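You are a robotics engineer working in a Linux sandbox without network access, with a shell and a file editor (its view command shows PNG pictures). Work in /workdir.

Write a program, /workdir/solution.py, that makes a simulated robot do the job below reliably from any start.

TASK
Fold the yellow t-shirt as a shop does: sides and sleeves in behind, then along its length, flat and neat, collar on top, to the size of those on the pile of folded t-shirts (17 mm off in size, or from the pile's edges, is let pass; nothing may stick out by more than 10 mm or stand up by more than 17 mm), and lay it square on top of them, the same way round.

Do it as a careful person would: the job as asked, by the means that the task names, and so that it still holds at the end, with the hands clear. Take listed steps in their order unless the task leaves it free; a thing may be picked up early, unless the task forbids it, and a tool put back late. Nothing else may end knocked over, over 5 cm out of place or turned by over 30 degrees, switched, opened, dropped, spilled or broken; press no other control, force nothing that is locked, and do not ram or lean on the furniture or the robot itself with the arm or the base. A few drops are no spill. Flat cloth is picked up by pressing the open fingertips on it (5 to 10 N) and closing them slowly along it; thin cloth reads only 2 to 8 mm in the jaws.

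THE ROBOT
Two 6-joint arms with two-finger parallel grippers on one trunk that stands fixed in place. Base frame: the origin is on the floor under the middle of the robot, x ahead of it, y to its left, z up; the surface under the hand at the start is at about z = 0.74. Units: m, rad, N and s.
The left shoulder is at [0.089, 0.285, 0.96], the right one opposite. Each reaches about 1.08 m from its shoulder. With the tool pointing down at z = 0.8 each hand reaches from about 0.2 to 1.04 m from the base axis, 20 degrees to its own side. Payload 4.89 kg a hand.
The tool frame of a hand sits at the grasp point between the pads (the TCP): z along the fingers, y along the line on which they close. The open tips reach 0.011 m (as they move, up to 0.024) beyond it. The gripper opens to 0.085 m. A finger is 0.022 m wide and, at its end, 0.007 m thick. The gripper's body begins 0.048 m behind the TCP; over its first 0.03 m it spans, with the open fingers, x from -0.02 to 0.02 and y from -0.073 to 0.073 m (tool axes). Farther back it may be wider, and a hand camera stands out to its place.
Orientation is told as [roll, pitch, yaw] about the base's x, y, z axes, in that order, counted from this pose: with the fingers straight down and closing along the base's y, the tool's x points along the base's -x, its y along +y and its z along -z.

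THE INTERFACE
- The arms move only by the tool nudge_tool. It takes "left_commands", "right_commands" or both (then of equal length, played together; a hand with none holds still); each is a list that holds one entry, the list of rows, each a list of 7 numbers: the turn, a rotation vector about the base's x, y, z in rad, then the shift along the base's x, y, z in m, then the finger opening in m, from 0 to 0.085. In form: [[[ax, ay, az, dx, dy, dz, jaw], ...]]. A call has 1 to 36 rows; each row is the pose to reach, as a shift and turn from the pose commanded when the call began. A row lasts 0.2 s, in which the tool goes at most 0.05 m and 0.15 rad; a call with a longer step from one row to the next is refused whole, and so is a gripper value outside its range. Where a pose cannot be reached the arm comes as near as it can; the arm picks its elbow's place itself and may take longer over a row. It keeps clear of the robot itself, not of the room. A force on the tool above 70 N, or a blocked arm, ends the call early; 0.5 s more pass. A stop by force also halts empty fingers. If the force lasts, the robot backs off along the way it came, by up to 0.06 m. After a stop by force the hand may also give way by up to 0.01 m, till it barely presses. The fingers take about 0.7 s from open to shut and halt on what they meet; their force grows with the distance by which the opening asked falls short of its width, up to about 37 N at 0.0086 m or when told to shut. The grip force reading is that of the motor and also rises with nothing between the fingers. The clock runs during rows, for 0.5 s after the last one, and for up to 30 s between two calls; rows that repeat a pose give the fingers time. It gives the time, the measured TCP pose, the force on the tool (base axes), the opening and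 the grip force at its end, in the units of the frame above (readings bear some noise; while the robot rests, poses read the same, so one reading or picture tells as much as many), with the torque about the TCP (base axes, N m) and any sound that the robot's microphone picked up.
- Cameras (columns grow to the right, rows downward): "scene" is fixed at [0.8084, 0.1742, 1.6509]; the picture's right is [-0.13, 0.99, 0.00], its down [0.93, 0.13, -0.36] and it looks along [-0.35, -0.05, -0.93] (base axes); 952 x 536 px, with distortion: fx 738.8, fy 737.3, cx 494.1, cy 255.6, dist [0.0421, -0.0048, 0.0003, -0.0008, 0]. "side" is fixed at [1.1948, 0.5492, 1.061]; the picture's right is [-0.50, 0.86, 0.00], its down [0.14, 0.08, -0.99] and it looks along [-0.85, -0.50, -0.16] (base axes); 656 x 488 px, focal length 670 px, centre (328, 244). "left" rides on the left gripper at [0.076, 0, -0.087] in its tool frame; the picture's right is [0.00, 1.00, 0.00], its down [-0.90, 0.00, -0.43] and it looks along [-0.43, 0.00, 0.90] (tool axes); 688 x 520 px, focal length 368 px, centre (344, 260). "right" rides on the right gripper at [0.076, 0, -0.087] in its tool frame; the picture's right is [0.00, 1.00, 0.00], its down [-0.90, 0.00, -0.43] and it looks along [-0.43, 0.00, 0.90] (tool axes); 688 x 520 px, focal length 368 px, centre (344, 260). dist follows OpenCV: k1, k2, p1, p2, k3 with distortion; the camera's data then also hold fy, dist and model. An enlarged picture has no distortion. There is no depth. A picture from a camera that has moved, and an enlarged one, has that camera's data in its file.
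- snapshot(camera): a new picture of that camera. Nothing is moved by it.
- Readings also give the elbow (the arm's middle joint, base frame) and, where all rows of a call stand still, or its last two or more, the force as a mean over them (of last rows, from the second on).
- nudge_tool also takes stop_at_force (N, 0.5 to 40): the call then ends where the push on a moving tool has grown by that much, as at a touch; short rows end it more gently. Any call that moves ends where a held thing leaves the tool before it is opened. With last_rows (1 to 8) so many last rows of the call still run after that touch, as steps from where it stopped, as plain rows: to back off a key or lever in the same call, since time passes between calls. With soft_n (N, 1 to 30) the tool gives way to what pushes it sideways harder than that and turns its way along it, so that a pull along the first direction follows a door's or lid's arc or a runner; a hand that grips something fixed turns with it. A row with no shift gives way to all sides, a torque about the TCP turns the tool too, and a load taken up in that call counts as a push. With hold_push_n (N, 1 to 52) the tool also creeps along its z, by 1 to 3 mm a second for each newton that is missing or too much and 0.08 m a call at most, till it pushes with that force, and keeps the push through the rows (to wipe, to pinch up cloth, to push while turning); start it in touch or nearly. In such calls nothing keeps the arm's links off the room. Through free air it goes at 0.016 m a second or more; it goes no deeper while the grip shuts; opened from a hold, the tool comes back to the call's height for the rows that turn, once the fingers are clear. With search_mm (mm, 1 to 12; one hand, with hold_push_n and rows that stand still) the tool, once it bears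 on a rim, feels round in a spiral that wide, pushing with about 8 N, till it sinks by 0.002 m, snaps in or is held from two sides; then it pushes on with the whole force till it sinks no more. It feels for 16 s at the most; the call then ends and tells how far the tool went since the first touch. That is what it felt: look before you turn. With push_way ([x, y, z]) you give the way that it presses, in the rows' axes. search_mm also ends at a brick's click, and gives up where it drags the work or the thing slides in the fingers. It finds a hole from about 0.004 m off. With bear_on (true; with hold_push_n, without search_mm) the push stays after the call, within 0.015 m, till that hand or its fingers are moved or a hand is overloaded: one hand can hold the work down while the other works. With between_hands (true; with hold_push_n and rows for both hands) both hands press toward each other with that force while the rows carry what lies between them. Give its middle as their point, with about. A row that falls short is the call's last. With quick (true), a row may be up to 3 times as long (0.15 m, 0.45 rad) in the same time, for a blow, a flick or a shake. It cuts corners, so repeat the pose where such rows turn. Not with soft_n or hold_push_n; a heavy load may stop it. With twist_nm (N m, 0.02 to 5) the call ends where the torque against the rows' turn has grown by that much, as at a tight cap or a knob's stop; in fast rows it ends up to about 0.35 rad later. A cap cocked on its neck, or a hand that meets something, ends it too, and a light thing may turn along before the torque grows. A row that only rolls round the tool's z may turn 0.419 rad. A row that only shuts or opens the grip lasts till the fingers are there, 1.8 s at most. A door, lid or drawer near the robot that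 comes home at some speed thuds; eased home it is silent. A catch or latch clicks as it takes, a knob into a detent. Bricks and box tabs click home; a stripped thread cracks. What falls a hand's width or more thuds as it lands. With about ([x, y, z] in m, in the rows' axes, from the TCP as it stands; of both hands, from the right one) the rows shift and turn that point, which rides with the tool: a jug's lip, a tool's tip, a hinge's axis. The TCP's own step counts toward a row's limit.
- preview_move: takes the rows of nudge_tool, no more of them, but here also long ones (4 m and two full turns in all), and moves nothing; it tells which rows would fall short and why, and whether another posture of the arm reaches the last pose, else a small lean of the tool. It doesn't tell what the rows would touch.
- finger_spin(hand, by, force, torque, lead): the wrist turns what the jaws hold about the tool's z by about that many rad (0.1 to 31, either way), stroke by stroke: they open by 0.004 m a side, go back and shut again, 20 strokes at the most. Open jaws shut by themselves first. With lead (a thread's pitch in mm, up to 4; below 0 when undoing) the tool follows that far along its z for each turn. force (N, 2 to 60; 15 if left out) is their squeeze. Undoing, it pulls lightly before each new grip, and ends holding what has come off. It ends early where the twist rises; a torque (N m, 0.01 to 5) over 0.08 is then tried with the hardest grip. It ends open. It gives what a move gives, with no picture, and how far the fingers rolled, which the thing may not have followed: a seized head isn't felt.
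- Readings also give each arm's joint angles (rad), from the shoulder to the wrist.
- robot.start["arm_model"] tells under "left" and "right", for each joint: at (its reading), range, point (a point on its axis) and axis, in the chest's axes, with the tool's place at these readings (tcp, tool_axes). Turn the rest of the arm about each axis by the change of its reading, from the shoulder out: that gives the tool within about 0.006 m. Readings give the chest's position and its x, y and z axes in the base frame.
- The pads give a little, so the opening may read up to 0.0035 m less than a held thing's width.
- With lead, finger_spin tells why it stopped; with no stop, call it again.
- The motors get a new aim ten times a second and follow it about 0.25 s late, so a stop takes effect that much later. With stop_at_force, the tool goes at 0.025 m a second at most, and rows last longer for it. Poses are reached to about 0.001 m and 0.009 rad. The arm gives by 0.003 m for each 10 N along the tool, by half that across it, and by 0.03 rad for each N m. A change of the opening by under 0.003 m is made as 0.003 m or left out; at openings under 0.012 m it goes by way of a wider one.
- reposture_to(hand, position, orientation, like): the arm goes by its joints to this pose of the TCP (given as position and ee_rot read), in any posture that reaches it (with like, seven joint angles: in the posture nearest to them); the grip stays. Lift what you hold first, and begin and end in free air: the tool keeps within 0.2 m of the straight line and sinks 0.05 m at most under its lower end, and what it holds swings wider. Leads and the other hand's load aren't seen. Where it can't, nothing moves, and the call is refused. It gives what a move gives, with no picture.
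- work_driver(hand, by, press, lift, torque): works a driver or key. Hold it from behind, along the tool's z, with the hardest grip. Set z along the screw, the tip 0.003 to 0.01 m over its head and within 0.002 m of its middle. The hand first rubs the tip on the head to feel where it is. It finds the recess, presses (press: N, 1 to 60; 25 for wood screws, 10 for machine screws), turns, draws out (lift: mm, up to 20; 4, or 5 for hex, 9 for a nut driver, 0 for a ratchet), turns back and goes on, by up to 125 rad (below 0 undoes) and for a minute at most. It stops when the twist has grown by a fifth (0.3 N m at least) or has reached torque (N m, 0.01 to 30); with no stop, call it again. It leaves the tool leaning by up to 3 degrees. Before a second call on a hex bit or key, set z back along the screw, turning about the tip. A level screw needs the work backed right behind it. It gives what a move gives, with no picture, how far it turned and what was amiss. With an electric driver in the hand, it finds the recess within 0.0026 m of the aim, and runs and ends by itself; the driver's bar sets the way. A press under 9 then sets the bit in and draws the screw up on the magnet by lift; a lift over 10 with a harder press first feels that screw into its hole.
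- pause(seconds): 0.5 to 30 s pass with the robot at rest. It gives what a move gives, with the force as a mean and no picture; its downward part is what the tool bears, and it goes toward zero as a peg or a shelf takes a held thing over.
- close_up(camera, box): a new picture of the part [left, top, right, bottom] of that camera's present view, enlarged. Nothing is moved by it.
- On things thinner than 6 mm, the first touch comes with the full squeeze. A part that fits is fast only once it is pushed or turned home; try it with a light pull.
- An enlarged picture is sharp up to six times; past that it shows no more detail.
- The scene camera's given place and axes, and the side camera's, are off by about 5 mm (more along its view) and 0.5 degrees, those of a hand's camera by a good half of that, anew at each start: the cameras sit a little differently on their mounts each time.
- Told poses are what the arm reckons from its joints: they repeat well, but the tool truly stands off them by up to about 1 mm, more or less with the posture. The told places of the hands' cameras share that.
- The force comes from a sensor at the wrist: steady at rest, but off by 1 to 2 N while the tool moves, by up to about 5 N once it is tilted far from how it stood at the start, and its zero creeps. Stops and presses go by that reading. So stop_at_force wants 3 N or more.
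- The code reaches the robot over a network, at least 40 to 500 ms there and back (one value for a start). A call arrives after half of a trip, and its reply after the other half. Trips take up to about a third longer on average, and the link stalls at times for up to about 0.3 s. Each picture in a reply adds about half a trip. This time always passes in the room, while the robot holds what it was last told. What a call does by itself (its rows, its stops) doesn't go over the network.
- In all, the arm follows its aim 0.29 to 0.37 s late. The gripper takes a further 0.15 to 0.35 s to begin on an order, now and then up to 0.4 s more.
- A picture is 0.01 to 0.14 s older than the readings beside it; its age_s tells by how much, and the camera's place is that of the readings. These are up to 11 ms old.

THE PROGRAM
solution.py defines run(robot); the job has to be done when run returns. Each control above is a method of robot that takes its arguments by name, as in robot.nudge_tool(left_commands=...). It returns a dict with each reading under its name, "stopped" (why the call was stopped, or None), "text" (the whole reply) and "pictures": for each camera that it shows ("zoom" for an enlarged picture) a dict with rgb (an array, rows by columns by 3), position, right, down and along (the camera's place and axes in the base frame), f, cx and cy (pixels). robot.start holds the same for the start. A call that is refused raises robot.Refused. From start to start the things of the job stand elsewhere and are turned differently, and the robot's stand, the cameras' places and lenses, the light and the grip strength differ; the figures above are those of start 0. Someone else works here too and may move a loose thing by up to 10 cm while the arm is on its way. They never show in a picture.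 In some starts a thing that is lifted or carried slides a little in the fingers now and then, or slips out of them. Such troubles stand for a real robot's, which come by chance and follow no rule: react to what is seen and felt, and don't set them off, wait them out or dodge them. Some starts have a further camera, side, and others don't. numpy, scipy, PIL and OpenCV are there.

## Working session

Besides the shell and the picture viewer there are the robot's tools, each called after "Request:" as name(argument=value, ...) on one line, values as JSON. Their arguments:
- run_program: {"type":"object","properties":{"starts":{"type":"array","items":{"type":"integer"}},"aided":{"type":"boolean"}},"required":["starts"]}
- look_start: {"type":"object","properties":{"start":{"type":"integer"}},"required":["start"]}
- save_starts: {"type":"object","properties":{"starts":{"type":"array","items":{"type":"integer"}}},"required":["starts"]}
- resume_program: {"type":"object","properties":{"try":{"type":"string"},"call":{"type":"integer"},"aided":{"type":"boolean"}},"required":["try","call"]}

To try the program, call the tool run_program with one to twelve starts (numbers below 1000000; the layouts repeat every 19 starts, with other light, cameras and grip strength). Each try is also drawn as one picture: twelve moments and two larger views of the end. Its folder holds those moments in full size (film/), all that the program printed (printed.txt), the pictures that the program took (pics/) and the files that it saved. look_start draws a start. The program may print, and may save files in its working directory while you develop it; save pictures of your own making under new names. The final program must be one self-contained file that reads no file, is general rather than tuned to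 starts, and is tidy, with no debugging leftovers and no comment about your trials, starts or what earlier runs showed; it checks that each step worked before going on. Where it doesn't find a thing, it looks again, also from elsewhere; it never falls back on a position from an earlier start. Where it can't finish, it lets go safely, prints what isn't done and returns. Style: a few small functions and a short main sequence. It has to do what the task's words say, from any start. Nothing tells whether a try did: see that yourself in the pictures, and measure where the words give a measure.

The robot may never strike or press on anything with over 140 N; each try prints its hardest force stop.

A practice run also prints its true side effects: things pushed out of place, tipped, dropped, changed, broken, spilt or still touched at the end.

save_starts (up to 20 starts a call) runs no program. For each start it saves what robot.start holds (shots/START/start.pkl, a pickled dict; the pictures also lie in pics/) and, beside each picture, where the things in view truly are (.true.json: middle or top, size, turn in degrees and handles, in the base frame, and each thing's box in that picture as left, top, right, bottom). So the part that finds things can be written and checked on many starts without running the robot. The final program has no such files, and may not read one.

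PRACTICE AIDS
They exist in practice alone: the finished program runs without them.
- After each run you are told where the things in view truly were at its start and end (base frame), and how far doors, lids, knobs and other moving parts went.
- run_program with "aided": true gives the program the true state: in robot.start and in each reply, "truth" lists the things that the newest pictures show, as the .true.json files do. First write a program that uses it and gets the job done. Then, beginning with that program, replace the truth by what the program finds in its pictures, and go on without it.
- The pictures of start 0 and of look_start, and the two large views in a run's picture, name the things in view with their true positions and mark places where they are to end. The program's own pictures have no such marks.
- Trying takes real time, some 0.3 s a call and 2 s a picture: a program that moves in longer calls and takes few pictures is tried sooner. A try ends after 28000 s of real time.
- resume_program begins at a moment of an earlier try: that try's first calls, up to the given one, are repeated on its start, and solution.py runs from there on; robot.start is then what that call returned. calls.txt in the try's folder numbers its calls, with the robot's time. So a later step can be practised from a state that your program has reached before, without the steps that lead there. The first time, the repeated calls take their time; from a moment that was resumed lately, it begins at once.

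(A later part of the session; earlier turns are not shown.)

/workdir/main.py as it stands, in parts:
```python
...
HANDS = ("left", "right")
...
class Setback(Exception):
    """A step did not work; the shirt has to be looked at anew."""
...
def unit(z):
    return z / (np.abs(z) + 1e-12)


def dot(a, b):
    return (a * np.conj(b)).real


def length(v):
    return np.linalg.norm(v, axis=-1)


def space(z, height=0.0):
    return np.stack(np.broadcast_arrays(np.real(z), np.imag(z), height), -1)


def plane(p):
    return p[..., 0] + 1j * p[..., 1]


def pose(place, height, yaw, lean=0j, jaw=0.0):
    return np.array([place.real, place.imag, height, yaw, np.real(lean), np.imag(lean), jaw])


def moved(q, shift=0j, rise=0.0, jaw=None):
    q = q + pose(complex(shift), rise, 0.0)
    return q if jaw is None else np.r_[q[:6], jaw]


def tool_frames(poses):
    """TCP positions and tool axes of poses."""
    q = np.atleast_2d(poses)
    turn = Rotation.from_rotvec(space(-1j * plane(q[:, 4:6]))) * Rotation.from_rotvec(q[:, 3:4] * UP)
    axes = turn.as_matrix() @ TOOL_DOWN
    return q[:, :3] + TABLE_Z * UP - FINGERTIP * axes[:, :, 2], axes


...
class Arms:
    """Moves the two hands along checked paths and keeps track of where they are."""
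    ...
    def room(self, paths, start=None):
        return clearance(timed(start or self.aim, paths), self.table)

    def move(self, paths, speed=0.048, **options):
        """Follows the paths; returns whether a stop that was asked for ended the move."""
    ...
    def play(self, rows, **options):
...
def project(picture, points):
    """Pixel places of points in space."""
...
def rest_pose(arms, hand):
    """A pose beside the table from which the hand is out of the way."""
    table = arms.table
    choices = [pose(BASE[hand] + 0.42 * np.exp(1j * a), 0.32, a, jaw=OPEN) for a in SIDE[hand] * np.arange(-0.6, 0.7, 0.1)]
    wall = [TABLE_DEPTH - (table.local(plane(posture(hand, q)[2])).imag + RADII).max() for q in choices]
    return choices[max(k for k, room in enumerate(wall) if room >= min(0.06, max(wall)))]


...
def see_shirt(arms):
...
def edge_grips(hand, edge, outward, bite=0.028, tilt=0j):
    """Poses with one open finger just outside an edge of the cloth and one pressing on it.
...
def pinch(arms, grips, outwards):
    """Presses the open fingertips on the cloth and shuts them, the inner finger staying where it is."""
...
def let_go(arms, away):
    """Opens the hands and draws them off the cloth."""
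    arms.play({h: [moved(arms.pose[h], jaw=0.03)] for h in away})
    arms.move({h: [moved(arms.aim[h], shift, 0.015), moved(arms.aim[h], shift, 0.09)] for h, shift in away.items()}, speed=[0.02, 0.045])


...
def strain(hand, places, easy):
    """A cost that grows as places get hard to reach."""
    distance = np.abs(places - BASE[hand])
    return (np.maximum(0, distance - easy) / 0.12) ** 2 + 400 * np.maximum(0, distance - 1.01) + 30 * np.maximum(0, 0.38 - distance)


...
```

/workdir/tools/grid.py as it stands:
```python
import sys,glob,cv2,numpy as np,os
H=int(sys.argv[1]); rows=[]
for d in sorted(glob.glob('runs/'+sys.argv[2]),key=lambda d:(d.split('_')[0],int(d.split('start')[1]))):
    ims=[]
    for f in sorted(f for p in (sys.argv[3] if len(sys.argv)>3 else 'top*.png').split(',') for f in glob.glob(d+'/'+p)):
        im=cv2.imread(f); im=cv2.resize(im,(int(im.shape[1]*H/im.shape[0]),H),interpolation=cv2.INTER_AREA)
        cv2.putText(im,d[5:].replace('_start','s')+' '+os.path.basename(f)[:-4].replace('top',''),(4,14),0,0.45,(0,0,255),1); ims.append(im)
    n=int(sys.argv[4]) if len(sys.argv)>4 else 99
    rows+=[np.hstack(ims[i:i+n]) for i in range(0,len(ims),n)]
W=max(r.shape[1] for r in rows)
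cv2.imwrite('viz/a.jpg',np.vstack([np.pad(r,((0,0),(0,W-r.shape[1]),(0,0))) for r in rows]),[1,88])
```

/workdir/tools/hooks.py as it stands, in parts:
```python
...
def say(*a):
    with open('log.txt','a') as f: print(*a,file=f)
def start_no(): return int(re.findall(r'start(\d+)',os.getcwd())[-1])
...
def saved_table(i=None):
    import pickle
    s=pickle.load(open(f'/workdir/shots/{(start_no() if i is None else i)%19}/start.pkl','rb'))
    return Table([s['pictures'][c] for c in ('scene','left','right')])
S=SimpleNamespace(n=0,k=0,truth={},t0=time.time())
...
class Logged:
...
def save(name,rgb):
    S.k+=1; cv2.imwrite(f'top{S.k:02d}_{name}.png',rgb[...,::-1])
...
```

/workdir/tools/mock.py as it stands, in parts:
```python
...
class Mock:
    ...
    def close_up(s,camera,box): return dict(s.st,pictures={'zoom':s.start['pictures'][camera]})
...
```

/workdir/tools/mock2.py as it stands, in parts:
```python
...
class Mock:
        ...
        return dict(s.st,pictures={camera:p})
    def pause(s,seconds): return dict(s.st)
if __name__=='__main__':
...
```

View /workdir/viz/a.jpg

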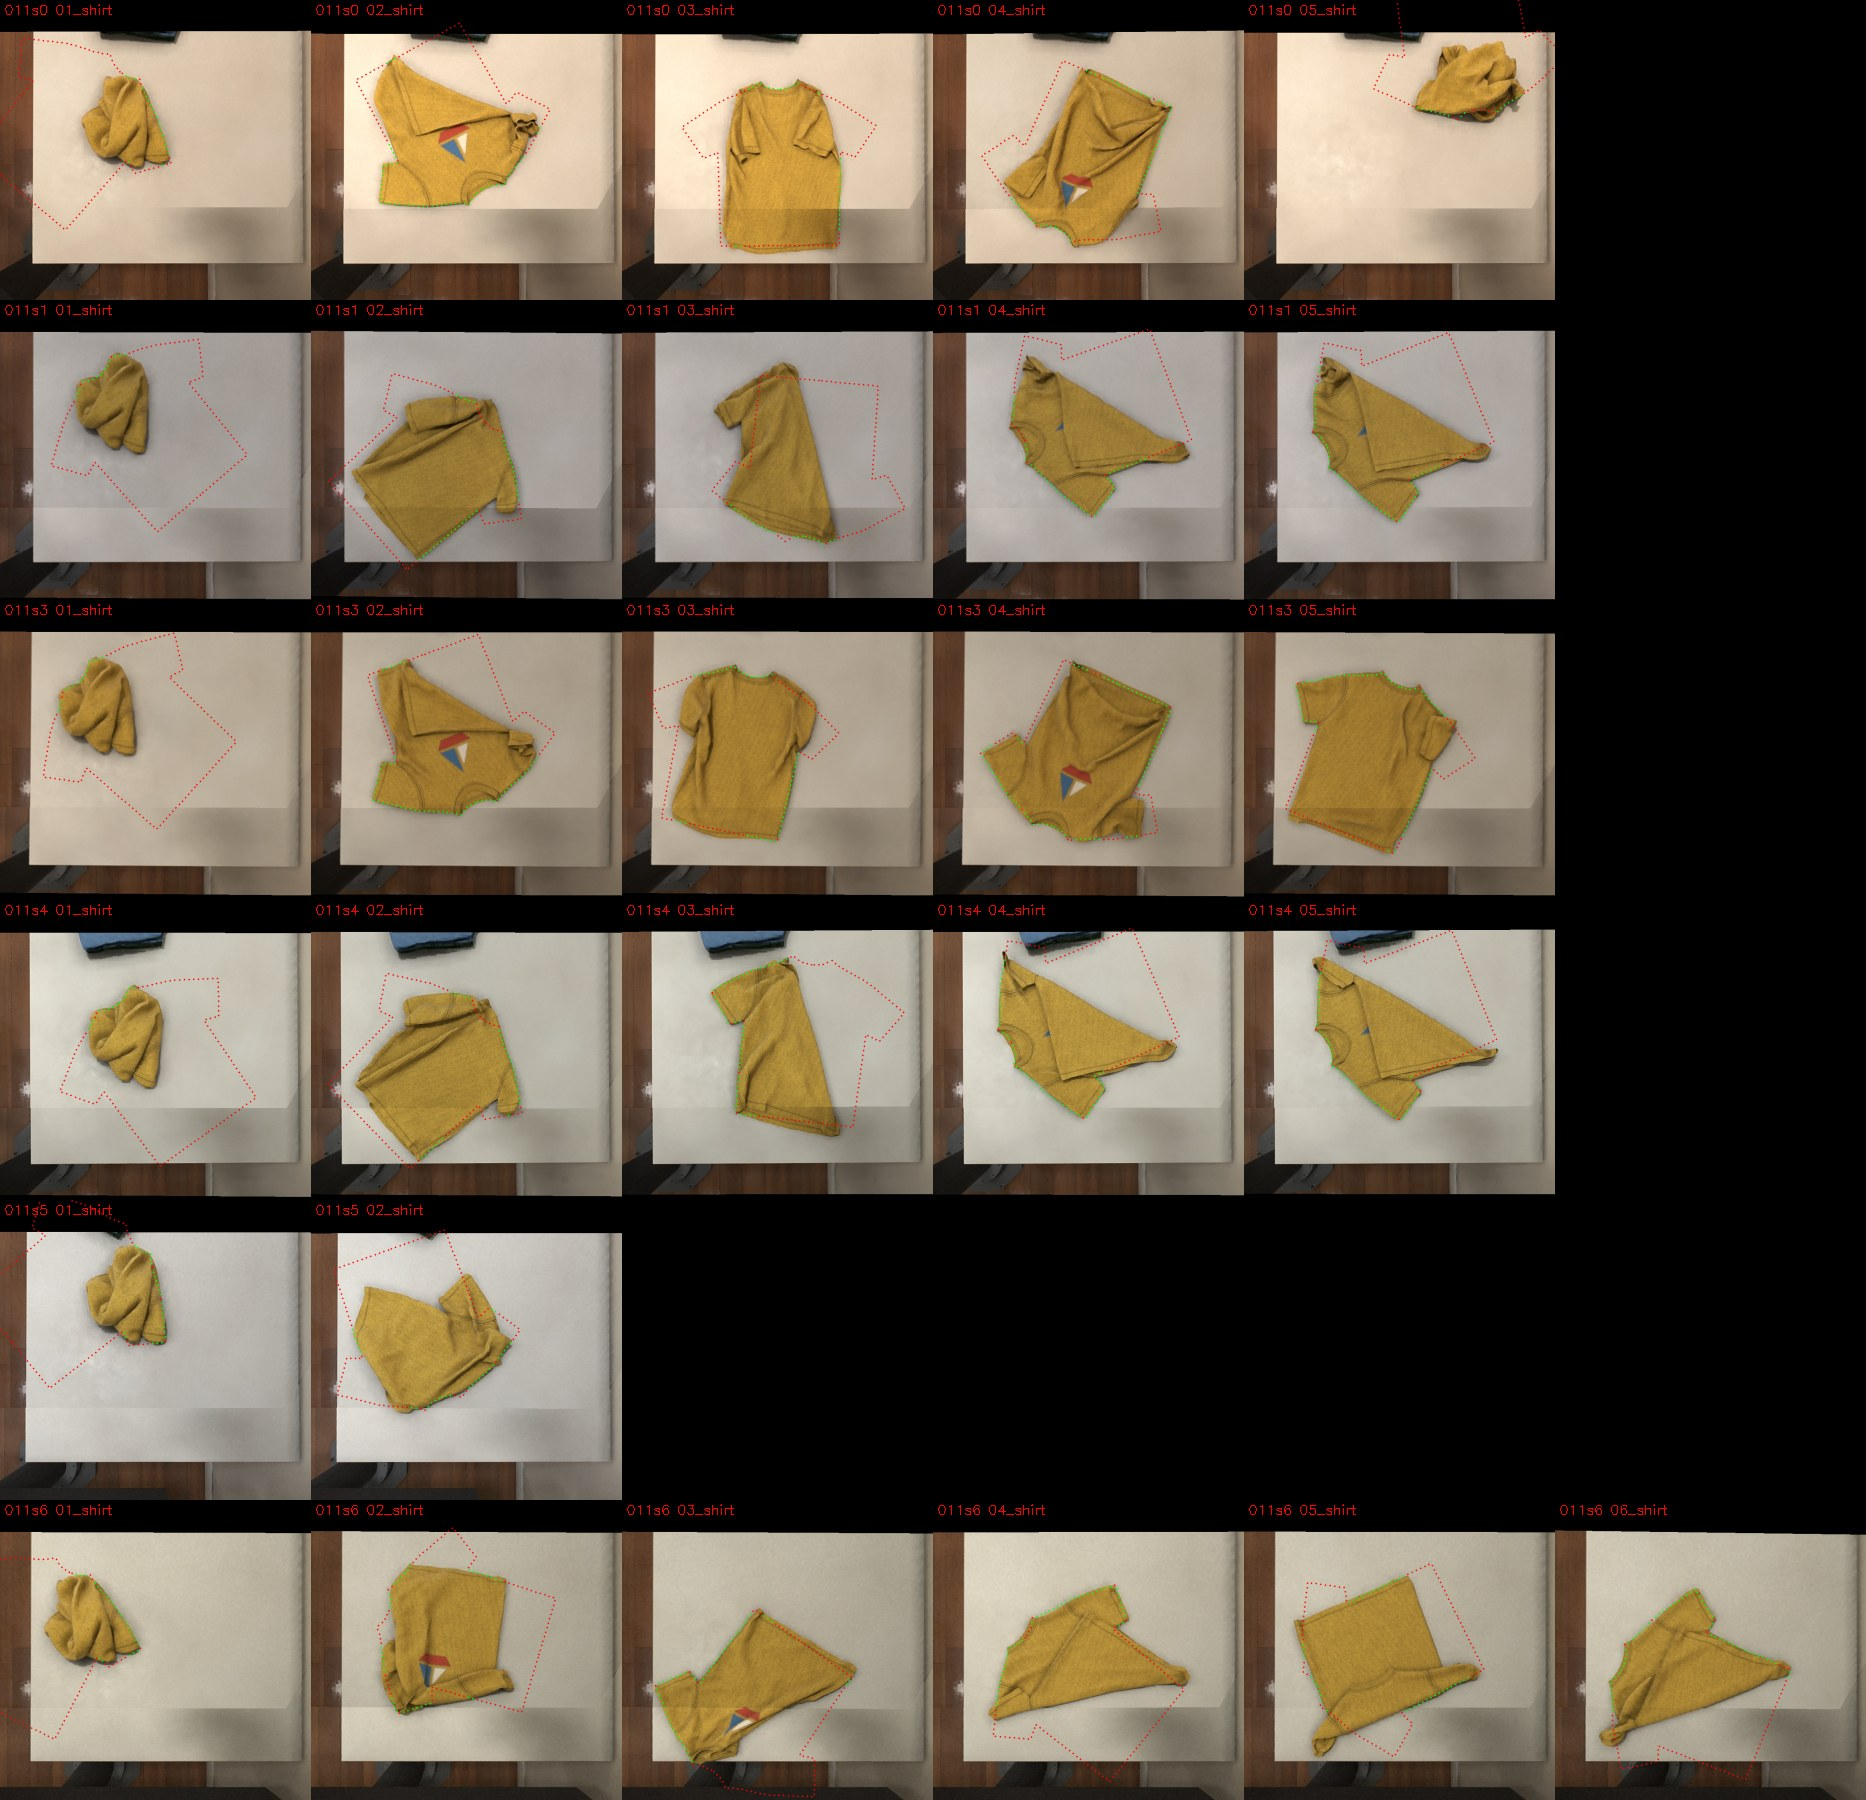

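```bash
cd /workdir && python3 -c "
import cv2,numpy as np
a=cv2.imread('runs/011_start0/top03_shirt.png')[180:760,220:700]
b=cv2.imread('runs/011_start3/top03_shirt.png')[80:660,80:620]
c=cv2.imread('runs/011_start0/pics/037_right.png')
im=np.hstack([a,b]); cv2.imwrite('viz/a.jpg',cv2.resize(im,None,fx=1.6,fy=1.6,interpolation=cv2.INTER_CUBIC),[1,90])"; ls runs/011_start0/film; sed -n 1,200p runs/011_start0/log.txt | cut -c1-220 | sed -n 18,50p
```

```text
00_0s.png
01_10s.png
02_19s.png
03_30s.png
04_44s.png
05_53s.png
06_65s.png
07_74s.png
08_88s.png
09_105s.png
10_114s.png
11_127s.png
[12 t=31.7 w=344] let_go<lay_out | l [0.7448, 0.251, 0.8646] F[-0.7, -0.8, -0.2] j0.0304 | r [0.8889, -0.0863, 0.8659] F[-0.3, 0.1, -0.4] j0.0304 
[13 t=35.6 w=350] travel<survey<see_shirt | l [0.4058, 0.657, 1.0857] F[-0.1, -0.1, 0.5] j0.0853 | r [0.6313, -0.0507, 1.1633] F[-1.2, 0.3, 0.3] j0.0853 
[14] snapshot {'camera': 'right'} survey<see_shirt
      K [[0.639, 0.092, 0.746], [0.677, 0.244, 0.741], [0.449, 0.025, 0.741], [0.852, -0.116, 0.741]] n [0.657, -0.135, 0.742] top 0.777 open 0.68 size None
[15 t=38.0 w=355] travel<survey<see_shirt | l [0.4066, 0.6573, 1.0856] F[-0.2, -0.3, 0.0] j0.0853 | r [0.6222, -0.0603, 1.1635] F[1.0, 0.1, 0.3] j0.0853 
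[16] snapshot {'camera': 'right'} survey<see_shirt
      K [[0.639, 0.092, 0.746], [0.677, 0.244, 0.741], [0.449, 0.025, 0.741], [0.852, -0.116, 0.741]] n [0.657, -0.135, 0.742] top 0.777 open 0.68 size None
   SHIRT area 0.102 up True score 231 {'neck': (0.93, 0.92), 'shoulder': (0.87, 0.95), 'sleeve': (0.25, 0.99), 'cuff': (0.0, 0.88), 'armpit': (0.0, 0.66), 'side': (0.0, 0.21), 'hem': (0.0, 0.2)}
DO shoulders
   PLAN cost 0.37 end (0.435+0.32j) forward -0 grips {'left': (np.complex128(0.155+0.274j), array([-0.66,  0.15, -0.05])), 'right': (np.complex128(0.244+0.434j), array([ 0.1 , -0.16,  0.03]))}
[17 t=44.5 w=366] travel<pinch<lay_out | l [0.5712, -0.0965, 0.8745] F[-0.4, 0.2, 0.7] j0.0368 | r [0.7553, -0.1501, 0.8738] F[-0.7, 0.4, 0.5] j0.0368 
[18 t=46.6 w=380] pinch<lay_out | l [0.5713, -0.0961, 0.7652] F[-0.3, -0.7, 1.1] j0.0368 | r [0.7553, -0.1499, 0.7656] F[-1.5, 0.0, 4.5] j0.0368 
[19 t=48.8 w=414] pinch<lay_out | l [0.583, -0.0816, 0.767] F[-0.9, -1.2, 2.7] j0.002 | r [0.7538, -0.1317, 0.7665] F[-0.2, -1.3, 4.7] j0.0024 
[20 t=52.7 w=474] lay_out | l [0.4313, -0.1809, 1.1947] F[-0.2, -0.5, -0.2] j0.002 | r [0.557, -0.3071, 1.1935] F[-0.1, 0.2, -0.4] j0.0024 
[21 t=56.7 w=531] lay_out | l [0.7513, 0.1387, 0.7742] F[-0.9, -1.5, -0.4] j0.002 | r [0.8651, 0.0068, 0.7762] F[0.0, 0.0, -0.1] j0.0024 
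[22 t=58.3 w=543] let_go<lay_out | l [0.7512, 0.1384, 0.774] F[-0.9, -1.3, -0.4] j0.03 | r [0.8655, 0.0067, 0.7765] F[-0.2, -0.6, -0.1] j0.0304 
[23 t=60.2 w=550] let_go<lay_out | l [0.772, 0.1593, 0.8639] F[-0.7, -1.1, -0.6] j0.03 | r [0.8839, 0.0261, 0.8658] F[1.1, -0.3, -0.2] j0.0304 
[24 t=65.3 w=555] travel<survey<see_shirt | l [0.4064, 0.6574, 1.0847] F[-0.1, -0.1, 0.4] j0.0853 | r [0.6308, -0.0507, 1.1632] F[-0.9, 0.3, 0.1] j0.0853 
[25] snapshot {'camera': 'right'} survey<see_shirt
      K [[0.617, -0.296, 0.742], [0.446, -0.116, 0.742], [0.642, 0.024, 0.763], [0.742, -0.043, 0.754]] n [0.811, 0.077, 0.742] top 0.773 open 0.76 size None
[26 t=67.8 w=559] travel<survey<see_shirt | l [0.4068, 0.6572, 1.0848] F[0.3, -0.2, 0.0] j0.0853 | r [0.6221, -0.0602, 1.1638] F[1.4, -0.1, 0.3] j0.0853 
[27] snapshot {'camera': 'right'} survey<see_shirt
      K [[0.617, -0.296, 0.742], [0.446, -0.116, 0.742], [0.642, 0.024, 0.763], [0.742, -0.043, 0.754]] n [0.811, 0.077, 0.742] top 0.773 open 0.76 size None
   SHIRT area 0.116 up False score 131 {'neck': (0.87, 0.96), 'shoulder': (0.34, 0.25), 'sleeve': (0.0, 0.0), 'cuff': (0.0, 0.0), 'armpit': (0.0, 0.0), 'side': (0.13, 0.79), 'hem': (0.14, 0.16)}
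DO hem
   PLAN cost 0.18 end (0.435+0.395j) forward 25 grips {'left': (np.complex128(0.042+0.221j), array([-0.79,  0.11, -0.04])), 'right': (np.complex128(0.042+0.446j), array([-0.79, -0.04,  0.12]))}
[28 t=74.4 w=566] travel<pinch<lay_out | l [0.4537, -0.1403, 0.8748] F[-0.3, -0.4, -0.1] j0.0368 | r [0.6177, -0.3034, 0.8743] F[0.3, 0.1, 0.3] j0.0372 
[29 t=76.4 w=572] pinch<lay_out | l [0.4545, -0.1399, 0.7659] F[0.0, 0.0, 3.7] j0.0368 | r [0.6181, -0.3029, 0.765] F[0.3, -0.3, 3.1] j0.0372 
[30 t=79.4 w=594] pinch<lay_out | l [0.467, -0.1271, 0.767] F[-1.0, -1.2, 3.1] j0.002 | r [0.6314, -0.2899, 0.7667] F[-0.6, -1.4, 5.1] j0.0024 
[31 t=82.7 w=620] lay_out | l [0.3862, -0.0346, 1.2148] F[0.1, -2.1, -0.3] j0.002 | r [0.4655, -0.2512, 1.2147] F[0.0, 1.9, -0.7] j0.0024 
[32 t=84.4 w=628] lay_out | l [0.3834, -0.0279, 1.2153] F[0.6, -4.1, -0.4] j0.002 | r [0.4688, -0.2582, 1.2144] F[-0.4, 3.6, -0.3] j0.0024 stopped in row 1 (right hand): the force on the tool changed by as much as was as
[33 t=88.3 w=654] lay_out | l [0.8298, 0.1289, 0.7735] F[0.0, -3.1, 0.2] j0.002 | r [0.8995, -0.0965, 0.7772] F[-0.5, 2.4, 0.1] j0.0024 
[34 t=90.2 w=666] let_go<lay_out | l [0.8297, 0.1295, 0.7739] F[-0.4, -0.8, 0.0] j0.03 | r [0.8992, -0.0974, 0.7762] F[0.2, 0.3, -0.1] j0.0304 
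```

View /workdir/viz/a.jpg

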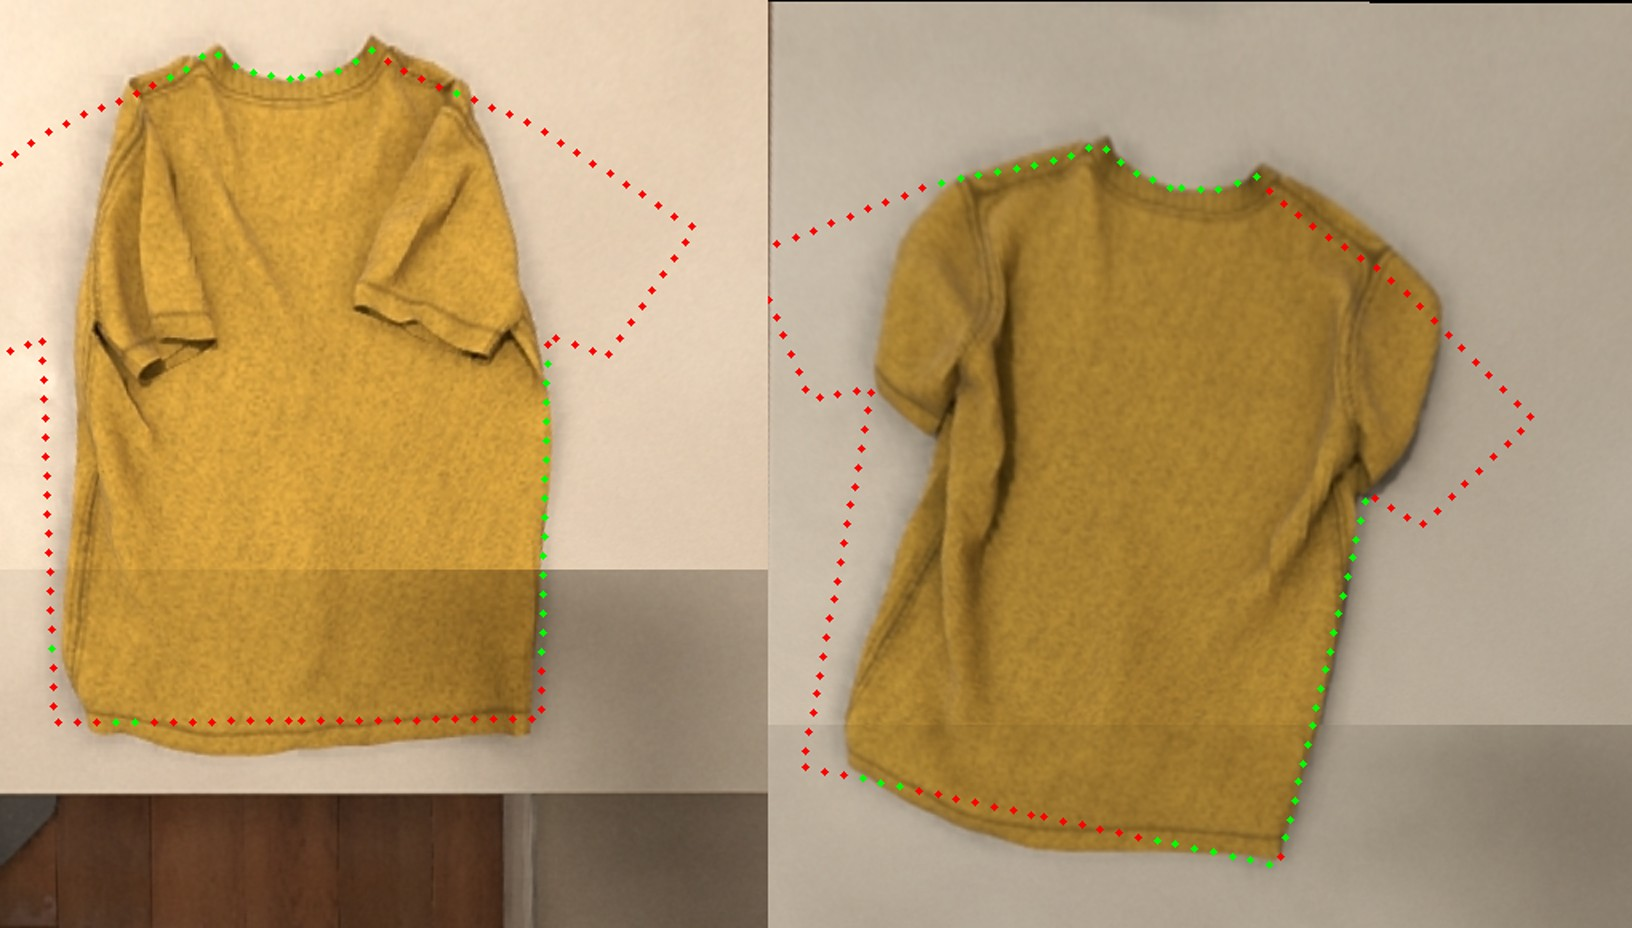

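```bash
cd /workdir && cat >> main.py <<'EOF'


# ---------------------------------------------------------------- folding

def fold_path(held, outward, crease, landing, arch=0.7):
    """The arc on which a held edge is carried over a crease; the fingers end pointing back at it."""
    radius = dot(plane(held) - crease, outward)
    path = []
    for t in np.linspace(0, 1, 9)[1:]:
        step = moved(held, -radius * (1 - np.cos(np.pi * t)) * outward, arch * radius * np.sin(np.pi * t) + landing * t ** 0.5, 0.0)
        step[4:6] += space(0.65 * t * outward)[:2]
        path.append(step)
    return path


def plan_fold(arms, edges, outward, crease, landing, bite):
    """The easiest safe way to take one or two places on an edge and fold them over a crease."""
    plans = []
    for hands in ([(h,) for h in HANDS] if len(edges) == 1 else [HANDS, HANDS[::-1]]):
        line = edges[0] - edges[-1]
        tilt = np.clip(3 * (0.15 - abs(line) / 2), 0, 0.25) * unit(line)
        for grips in product(*[edge_grips(h, edge, outward, bite, sign * tilt) for h, edge, sign in zip(hands, edges, (-1, 1))]):
            grips = dict(zip(hands, grips))
            start = {h: grips[h] if h in grips else rest_pose(arms, h) for h in HANDS}
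            if arms.room({h: fold_path(q, outward, crease, landing) for h, q in grips.items()}, start) > 0.02:
                plans.append((sum(strain(h, plane(q), 0.7) for h, q in grips.items()), grips))
                break
    return min(plans, key=lambda plan: plan[0], default=(0, None))[1]


def fold(arms, edges, outward, crease, landing=0.012, bite=0.028):
    grips = plan_fold(arms, edges, outward, crease, landing, bite)
    if grips is None:
        raise Setback("an edge is out of reach")
    pinch(arms, grips, {h: outward for h in grips})
    arms.move({h: fold_path(arms.pose[h], outward, crease, landing) for h in grips}, speed=0.03)
    let_go(arms, {h: -0.035 * outward for h in grips})
EOF
cat >> tools/hooks.py <<'EOF'
def side_pic(robot,name,centre,size=0.3):
    if 'side' not in robot.start['pictures'] and not getattr(S,'side',None): return
    p=getattr(S,'side',None) or robot.start['pictures']['side']
    c,r=project(p,space(np.array([centre]),0.76)); d=length(space(centre,0.76)-p['position']); w=p['f']*size/d
    box=[int(max(0,c[0]-w)),int(max(0,r[0]-w/2)),int(min(p['rgb'].shape[1],c[0]+w)),int(min(p['rgb'].shape[0],r[0]+w/2))]
    save(name,robot.close_up(camera='side',box=box)['pictures']['zoom']['rgb'])
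def use_side(i=None):
    import pickle
    S.side=pickle.load(open(f'/workdir/shots/{(start_no() if i is None else i)%19}/start.pkl','rb'))['pictures'].get('side')
def crossing(shirt,origin,direction):
    l=(shirt.points-origin)/direction; k=np.nonzero((abs(l.imag)<0.002)&(l.real>0))[0]
    return shirt.points[k[l.real[k].argmax()]]
EOF
cat > solution.py <<'EOF'
import sys; sys.path.insert(0,'/workdir/tools')
from hooks import *
def axis(shirt):
    up=unit(shirt.neck-shirt.centre); l=(shirt.points-shirt.neck)/up
    low=l[(l.real<-0.25)&(l.real>-0.38)]
    mid=-0.315+0.5j*(np.median(low.imag[low.imag>0])+np.median(low.imag[low.imag<0]))
    return shirt.neck,up*unit(-mid)
def run(robot):
    robot=Logged(robot); use_side()
    arms=Arms(robot,saved_table())
    shirt=see_shirt(arms); neck,up=axis(shirt)
    for side,at in ((1,[-0.29]),(-1,[-0.24,-0.385])):
        out=1j*side*up
        edges=[crossing(shirt,neck+a*up,out) for a in at]
        say('EDGES',[(e-neck)/up for e in edges])
        fold(arms,edges,out,neck+0.098*out,landing=0.008,bite=0.024)
        shirt=see_shirt(arms); side_pic(robot,'side',shirt.centre)
EOF
python3 tools/mock2.py 0 '011_start0/pics/035_right.png' '011_start0/pics/037_right.png' 2>&1 | tail -20
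```

```text
Traceback (most recent call last):
  File "/workdir/tools/mock2.py", line 33, in <module>
    m=Mock(st,pics); solution.run(m); print('clock',m.st['clock']); os.system(r'grep -v "^\[" log.txt | grep -v "   K " | cut -c1-250')
                     ~~~~~~~~~~~~^^^
  File "/workdir/solution.py", line 17, in run
    shirt=see_shirt(arms); side_pic(robot,'side',shirt.centre)
                           ~~~~~~~~^^^^^^^^^^^^^^^^^^^^^^^^^^^
  File "/workdir/tools/hooks.py", line 55, in side_pic
    save(name,robot.close_up(camera='side',box=box)['pictures']['zoom']['rgb'])
              ~~~~~~~~~~~~~~^^^^^^^^^^^^^^^^^^^^^^^
  File "/workdir/tools/hooks.py", line 29, in call
    r=getattr(s.r,name)(**kw); S.n+=1; keep(r); t=truth('yellow')
      ~~~~~~~^^^^^^^^^^
AttributeError: 'Mock' object has no attribute 'close_up'
```

```bash
cd /workdir && python3 - <<'EOF'
s=open('tools/mock2.py').read()
s=s.replace("    def pause(","    def close_up(s,camera,box): return dict(s.st,pictures={'zoom':{'rgb':np.zeros((9,9,3),np.uint8)}})\n    def pause(")
open('tools/mock2.py','w').write(s)
EOF
python3 tools/mock2.py 0 '011_start0/pics/035_right.png' '011_start0/pics/037_right.png' 2>&1 | tail -20; cut -c1-200 /tmp/runs/999_start0/log.txt | grep '^\['
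```

```text
begin Sat Dec 26 03:41:15 2026
   SHIRT area 0.116 up False score 131 {'neck': (0.87, 0.96), 'shoulder': (0.34, 0.25), 'sleeve': (0.0, 0.0), 'cuff': (0.0, 0.0), 'armpit': (0.0, 0.0), 'side': (0.13, 0.79), 'hem': (0.14, 0.16)}
EDGES [np.complex128(-0.29143910537910817+0.14363766791753338j)]
   SHIRT area 0.116 up False score 131 {'neck': (0.87, 0.96), 'shoulder': (0.34, 0.25), 'sleeve': (0.0, 0.0), 'cuff': (0.0, 0.0), 'armpit': (0.0, 0.0), 'side': (0.13, 0.79), 'hem': (0.14, 0.16)}
EDGES [np.complex128(-0.23865614065857144-0.15477399050307744j), np.complex128(-0.3833558369640892-0.14062979740645976j)]
   SHIRT area 0.116 up False score 131 {'neck': (0.87, 0.96), 'shoulder': (0.34, 0.25), 'sleeve': (0.0, 0.0), 'cuff': (0.0, 0.0), 'armpit': (0.0, 0.0), 'side': (0.13, 0.79), 'hem': (0.14, 0.16)}
clock 40.0
[1 t=2.1 w=0] travel<survey<see_shirt | l [0.4066, 0.6571, 1.0845] F[0.0, 0.0, 0.0] j0.085 | r [0.631, -0.0506, 1.163] F[0.0, 0.0, 0.0] j0.085 
[2] snapshot {'camera': 'right'} survey<see_shirt
[3 t=3.6 w=0] travel<survey<see_shirt | l [0.4066, 0.6571, 1.0845] F[0.0, 0.0, 0.0] j0.085 | r [0.6216, -0.06, 1.164] F[0.0, 0.0, 0.0] j0.085 
[4] snapshot {'camera': 'right'} survey<see_shirt
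[5 t=7.5 w=1] travel<pinch<fold | l [0.5242, -0.0333, 0.8731] F[0.0, 0.0, 0.0] j0.033 | r [0.4066, -0.6571, 1.0845] F[0.0, 0.0, 0.0] j0.085 
[6 t=9.2 w=1] pinch<fold | l [0.5242, -0.0333, 0.7631] F[0.0, 0.0, 0.0] j0.033 
[7 t=11.1 w=1] pinch<fold | l [0.5362, -0.0447, 0.764] F[0.0, 0.0, 0.0] j0.004 
[8 t=12.8 w=1] fold | l [0.5784, -0.0849, 0.7677] F[0.0, 0.0, 0.0] j0.004 
[9 t=13.7 w=1] let_go<fold | l [0.5784, -0.0849, 0.7677] F[0.0, 0.0, 0.0] j0.03 
[10 t=15.2 w=1] let_go<fold | l [0.603, -0.1083, 0.8584] F[0.0, 0.0, 0.0] j0.03 
[11 t=19.7 w=1] travel<survey<see_shirt | l [0.4066, 0.6571, 1.0845] F[0.0, 0.0, 0.0] j0.085 | r [0.631, -0.0506, 1.163] F[0.0, 0.0, 0.0] j0.085 
[12] snapshot {'camera': 'right'} survey<see_shirt
[13 t=21.2 w=1] travel<survey<see_shirt | l [0.4066, 0.6571, 1.0845] F[0.0, 0.0, 0.0] j0.085 | r [0.6216, -0.06, 1.164] F[0.0, 0.0, 0.0] j0.085 
[14] snapshot {'camera': 'right'} survey<see_shirt
[15] close_up {'camera': 'side', 'box': [0, 269, 325, 488]} side_pic
[16 t=25.9 w=1] travel<pinch<fold | l [0.7674, -0.1865, 0.8745] F[0.0, 0.0, 0.0] j0.033 | r [0.6537, -0.2913, 0.8745] F[0.0, 0.0, 0.0] j0.033 
[17 t=27.6 w=1] pinch<fold | l [0.7682, -0.1871, 0.7647] F[0.0, 0.0, 0.0] j0.033 | r [0.6537, -0.2913, 0.7645] F[0.0, 0.0, 0.0] j0.033 
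[18 t=29.5 w=1] pinch<fold | l [0.7522, -0.1829, 0.7656] F[0.0, 0.0, 0.0] j0.004 | r [0.6417, -0.2799, 0.7654] F[0.0, 0.0, 0.0] j0.004 
[19 t=31.2 w=1] fold | l [0.69, -0.1245, 0.767] F[0.0, 0.0, 0.0] j0.004 | r [0.6042, -0.2437, 0.7692] F[0.0, 0.0, 0.0] j0.004 
[20 t=32.1 w=1] let_go<fold | l [0.69, -0.1245, 0.767] F[0.0, 0.0, 0.0] j0.03 | r [0.6042, -0.2437, 0.7692] F[0.0, 0.0, 0.0] j0.03 
[21 t=33.6 w=1] let_go<fold | l [0.6646, -0.1004, 0.857] F[0.0, 0.0, 0.0] j0.03 | r [0.5789, -0.2196, 0.8592] F[0.0, 0.0, 0.0] j0.03 
[22 t=38.5 w=1] travel<survey<see_shirt | l [0.4066, 0.6571, 1.0845] F[0.0, 0.0, 0.0] j0.085 | r [0.631, -0.0506, 1.163] F[0.0, 0.0, 0.0] j0.085 
[23] snapshot {'camera': 'right'} survey<see_shirt
[24 t=40.0 w=1] travel<survey<see_shirt | l [0.4066, 0.6571, 1.0845] F[0.0, 0.0, 0.0] j0.085 | r [0.6216, -0.06, 1.164] F[0.0, 0.0, 0.0] j0.085 
[25] snapshot {'camera': 'right'} survey<see_shirt
[26] close_up {'camera': 'side', 'box': [0, 269, 325, 488]} side_pic
```

```bash
cd /workdir && python3 - <<'EOF'
s=open('main.py').read()
s=s.replace('''    arms.play({h: [moved(arms.pose[h], jaw=0.03)] for h in away})
''','''    arms.play({h: [moved(arms.pose[h], rise=0.01 * abs(tool_frames(arms.pose[h])[1][0, 2, 1]), jaw=0.02)] for h in away})
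''')
s=s.replace("[moved(arms.aim[h], shift, 0.015), moved(arms.aim[h], shift, 0.09)]","[moved(arms.aim[h], shift, 0.008), moved(arms.aim[h], 1.2 * shift, 0.09)]")
s=s.replace("def fold(arms, edges, outward, crease, landing=0.012","def fold(arms, edges, outward, crease, landing=0.01")
open('main.py','w').write(s)
EOF
sed -i 's/landing=0.008/landing=0.01/' solution.py; python3 tools/mock2.py 0 '011_start0/pics/035_right.png' '011_start0/pics/037_right.png' 2>&1 | head -3
```

```text
begin Sat Dec 26 03:41:27 2026
   SHIRT area 0.116 up False score 131 {'neck': (0.87, 0.96), 'shoulder': (0.34, 0.25), 'sleeve': (0.0, 0.0), 'cuff': (0.0, 0.0), 'armpit': (0.0, 0.0), 'side': (0.13, 0.79), 'hem': (0.14, 0.16)}
EDGES [np.complex128(-0.29143910537910817+0.14363766791753338j)]
```

Request:
resume_program(try="011_start0", call=27, aided=true)

```text
start 0: the program ran to its end; ended at 124 s after 26 calls; force stops 0; side effects: none; picture: runs/012_start0/film.png
truly, at the start (base frame, m): yellow t-shirt middle [0.686, 0.063, 0.766], its own corners (two of the hem, then the upper outer ends) [[0.696, 0.046, 0.741], [0.706, 0.113, 0.741], [0.712, 0.154, 0.745], [0.691, -0.036, 0.741]], the middle of its top edge [0.759, 0.152, 0.741], 24% lying open; folded blue t-shirt middle [0.931, 0.26, 0.771], turned -137.0 degrees
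truly, at the end (base frame, m): yellow t-shirt middle [0.677, -0.059, 0.747], its own corners (two of the hem, then the upper outer ends) [[0.61, -0.288, 0.745], [0.486, -0.101, 0.742], [0.654, 0.013, 0.766], [0.737, -0.043, 0.753]], the middle of its top edge [0.81, 0.074, 0.742], 69% lying open
```

```bash
cd /workdir && python3 tools/grid.py 520 '012_*' 'top*.png' 3; cut -c1-200 runs/012_start0/log.txt
```

```text
begin Sat Dec 26 03:49:19 2026
[1 t=70.6 w=422] travel<survey<see_shirt | l [0.4066, 0.6572, 1.0851] F[-0.3, -0.1, 0.2] j0.0853 | r [0.6307, -0.0504, 1.1634] F[-1.6, 0.4, 0.7] j0.0853 
[2] snapshot {'camera': 'right'} survey<see_shirt
      K [[0.617, -0.296, 0.742], [0.446, -0.116, 0.742], [0.642, 0.024, 0.763], [0.742, -0.043, 0.754]] n [0.811, 0.077, 0.742] top 0.773 open 0.76 size None
[3 t=73.0 w=427] travel<survey<see_shirt | l [0.4067, 0.6569, 1.0851] F[-0.4, -0.2, 0.1] j0.0853 | r [0.6213, -0.0608, 1.1644] F[1.2, -0.3, 0.3] j0.0853 
[4] snapshot {'camera': 'right'} survey<see_shirt
      K [[0.617, -0.296, 0.742], [0.446, -0.116, 0.742], [0.642, 0.024, 0.763], [0.742, -0.043, 0.754]] n [0.811, 0.077, 0.742] top 0.773 open 0.76 size None
   SHIRT area 0.116 up False score 130 {'neck': (0.87, 0.96), 'shoulder': (0.29, 0.25), 'sleeve': (0.0, 0.0), 'cuff': (0.0, 0.0), 'armpit': (0.0, 0.0), 'side': (0.14, 0.79), 'hem': (0.14, 0.18)}
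EDGES [np.complex128(-0.29113941933316373+0.14391422718449956j)]
[5 t=78.5 w=435] travel<pinch<fold | l [0.5242, -0.0338, 0.8735] F[-0.4, -0.2, 0.2] j0.0336 | r [0.4062, -0.6573, 1.0848] F[0.6, 0.2, 0.1] j0.0853 
[6 t=80.6 w=441] pinch<fold | l [0.5243, -0.0337, 0.7645] F[-0.7, 0.1, 3.6] j0.0336 
[7 t=82.9 w=457] pinch<fold | l [0.5358, -0.0448, 0.766] F[-1.0, 1.1, 5.5] j0.0048 
[8 t=85.0 w=475] fold | l [0.5793, -0.0854, 0.7701] F[0.2, 0.6, 0.7] j0.0043 
[9 t=86.9 w=490] let_go<fold | l [0.5794, -0.0852, 0.7754] F[0.3, 0.7, 0.4] j0.0204 
[10 t=88.8 w=502] let_go<fold | l [0.608, -0.1133, 0.8672] F[0.1, 0.5, 0.2] j0.0204 
[11 t=93.8 w=509] travel<survey<see_shirt | l [0.4069, 0.6572, 1.085] F[0.0, -0.4, 0.2] j0.0853 | r [0.6306, -0.0503, 1.1632] F[-1.4, -0.1, -0.2] j0.0853 
[12] snapshot {'camera': 'right'} survey<see_shirt
      K [[0.617, -0.296, 0.742], [0.487, -0.1, 0.742], [0.654, 0.012, 0.767], [0.741, -0.044, 0.754]] n [0.809, 0.077, 0.742] top 0.77 open 0.75 size None
[13 t=96.6 w=514] travel<survey<see_shirt | l [0.4067, 0.6571, 1.0845] F[-0.4, -0.1, 0.4] j0.0853 | r [0.6214, -0.0599, 1.1645] F[1.7, 0.0, 0.5] j0.0853 
[14] snapshot {'camera': 'right'} survey<see_shirt
      K [[0.617, -0.296, 0.742], [0.487, -0.1, 0.742], [0.654, 0.012, 0.767], [0.741, -0.044, 0.754]] n [0.809, 0.077, 0.742] top 0.77 open 0.75 size None
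   SHIRT area 0.114 up False score 138 {'neck': (0.89, 0.95), 'shoulder': (0.4, 0.2), 'sleeve': (0.0, 0.0), 'cuff': (0.0, 0.0), 'armpit': (0.0, 0.0), 'side': (0.11, 0.86), 'hem': (0.12, 0.37)}
[15] close_up {'camera': 'side', 'box': [0, 269, 324, 488]} side_pic
      K [[0.617, -0.296, 0.742], [0.487, -0.1, 0.742], [0.654, 0.012, 0.767], [0.741, -0.044, 0.754]] n [0.809, 0.077, 0.742] top 0.77 open 0.75 size None
EDGES [np.complex128(-0.2385359770801437-0.15547995756951097j), np.complex128(-0.3832193671294786-0.14090087807109014j)]
[16 t=104.0 w=525] travel<pinch<fold | l [0.7685, -0.1869, 0.8749] F[-0.5, -0.5, -0.3] j0.0321 | r [0.6539, -0.2918, 0.8748] F[1.9, 0.0, -0.1] j0.0332 
[17 t=106.1 w=532] pinch<fold | l [0.7691, -0.188, 0.7664] F[-0.8, -0.4, 3.2] j0.0323 | r [0.6538, -0.292, 0.7664] F[1.3, 0.0, 3.2] j0.0332 
[18 t=108.3 w=551] pinch<fold | l [0.7533, -0.1835, 0.7678] F[0.5, -1.0, 3.9] j0.002 | r [0.6425, -0.2812, 0.7676] F[2.9, -1.5, 5.2] j0.002 
[19 t=110.5 w=578] fold | l [0.6896, -0.1238, 0.7695] F[0.0, -2.3, 0.5] j0.002 | r [0.6043, -0.2436, 0.7721] F[2.2, -0.7, 1.7] j0.002 
[20 t=112.5 w=601] let_go<fold | l [0.6895, -0.1242, 0.7735] F[-0.4, -2.4, -1.3] j0.02 | r [0.6039, -0.2438, 0.7773] F[2.3, -0.7, 0.9] j0.02 
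[21 t=114.3 w=614] let_go<fold | l [0.6591, -0.0951, 0.864] F[-0.8, -1.9, -1.2] j0.02 | r [0.5739, -0.2151, 0.8673] F[1.7, -0.7, 0.9] j0.02 
[22 t=119.9 w=628] travel<survey<see_shirt | l [0.4067, 0.6566, 1.0853] F[-0.1, -0.6, 0.2] j0.0853 | r [0.6311, -0.0509, 1.1636] F[-0.9, 0.3, 0.0] j0.0853 
[23] snapshot {'camera': 'right'} survey<see_shirt
      K [[0.61, -0.288, 0.745], [0.486, -0.101, 0.742], [0.654, 0.013, 0.766], [0.737, -0.043, 0.753]] n [0.81, 0.074, 0.742] top 0.778 open 0.69 size None
[24 t=122.3 w=634] travel<survey<see_shirt | l [0.4069, 0.6569, 1.085] F[0.0, -0.1, 0.0] j0.0853 | r [0.6211, -0.0602, 1.1649] F[1.6, -0.1, 0.2] j0.0853 
[25] snapshot {'camera': 'right'} survey<see_shirt
      K [[0.61, -0.288, 0.745], [0.486, -0.101, 0.742], [0.654, 0.013, 0.766], [0.737, -0.043, 0.753]] n [0.81, 0.074, 0.742] top 0.778 open 0.69 size None
   SHIRT area 0.105 up False score 132 {'neck': (0.96, 0.89), 'shoulder': (0.21, 0.53), 'sleeve': (0.0, 0.0), 'cuff': (0.0, 0.0), 'armpit': (0.0, 0.0), 'side': (0.51, 0.0), 'hem': (0.28, 0.38)}
[26] close_up {'camera': 'side', 'box': [0, 269, 335, 488]} side_pic
      K [[0.61, -0.288, 0.745], [0.486, -0.101, 0.742], [0.654, 0.013, 0.766], [0.737, -0.043, 0.753]] n [0.81, 0.074, 0.742] top 0.778 open 0.69 size None
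```

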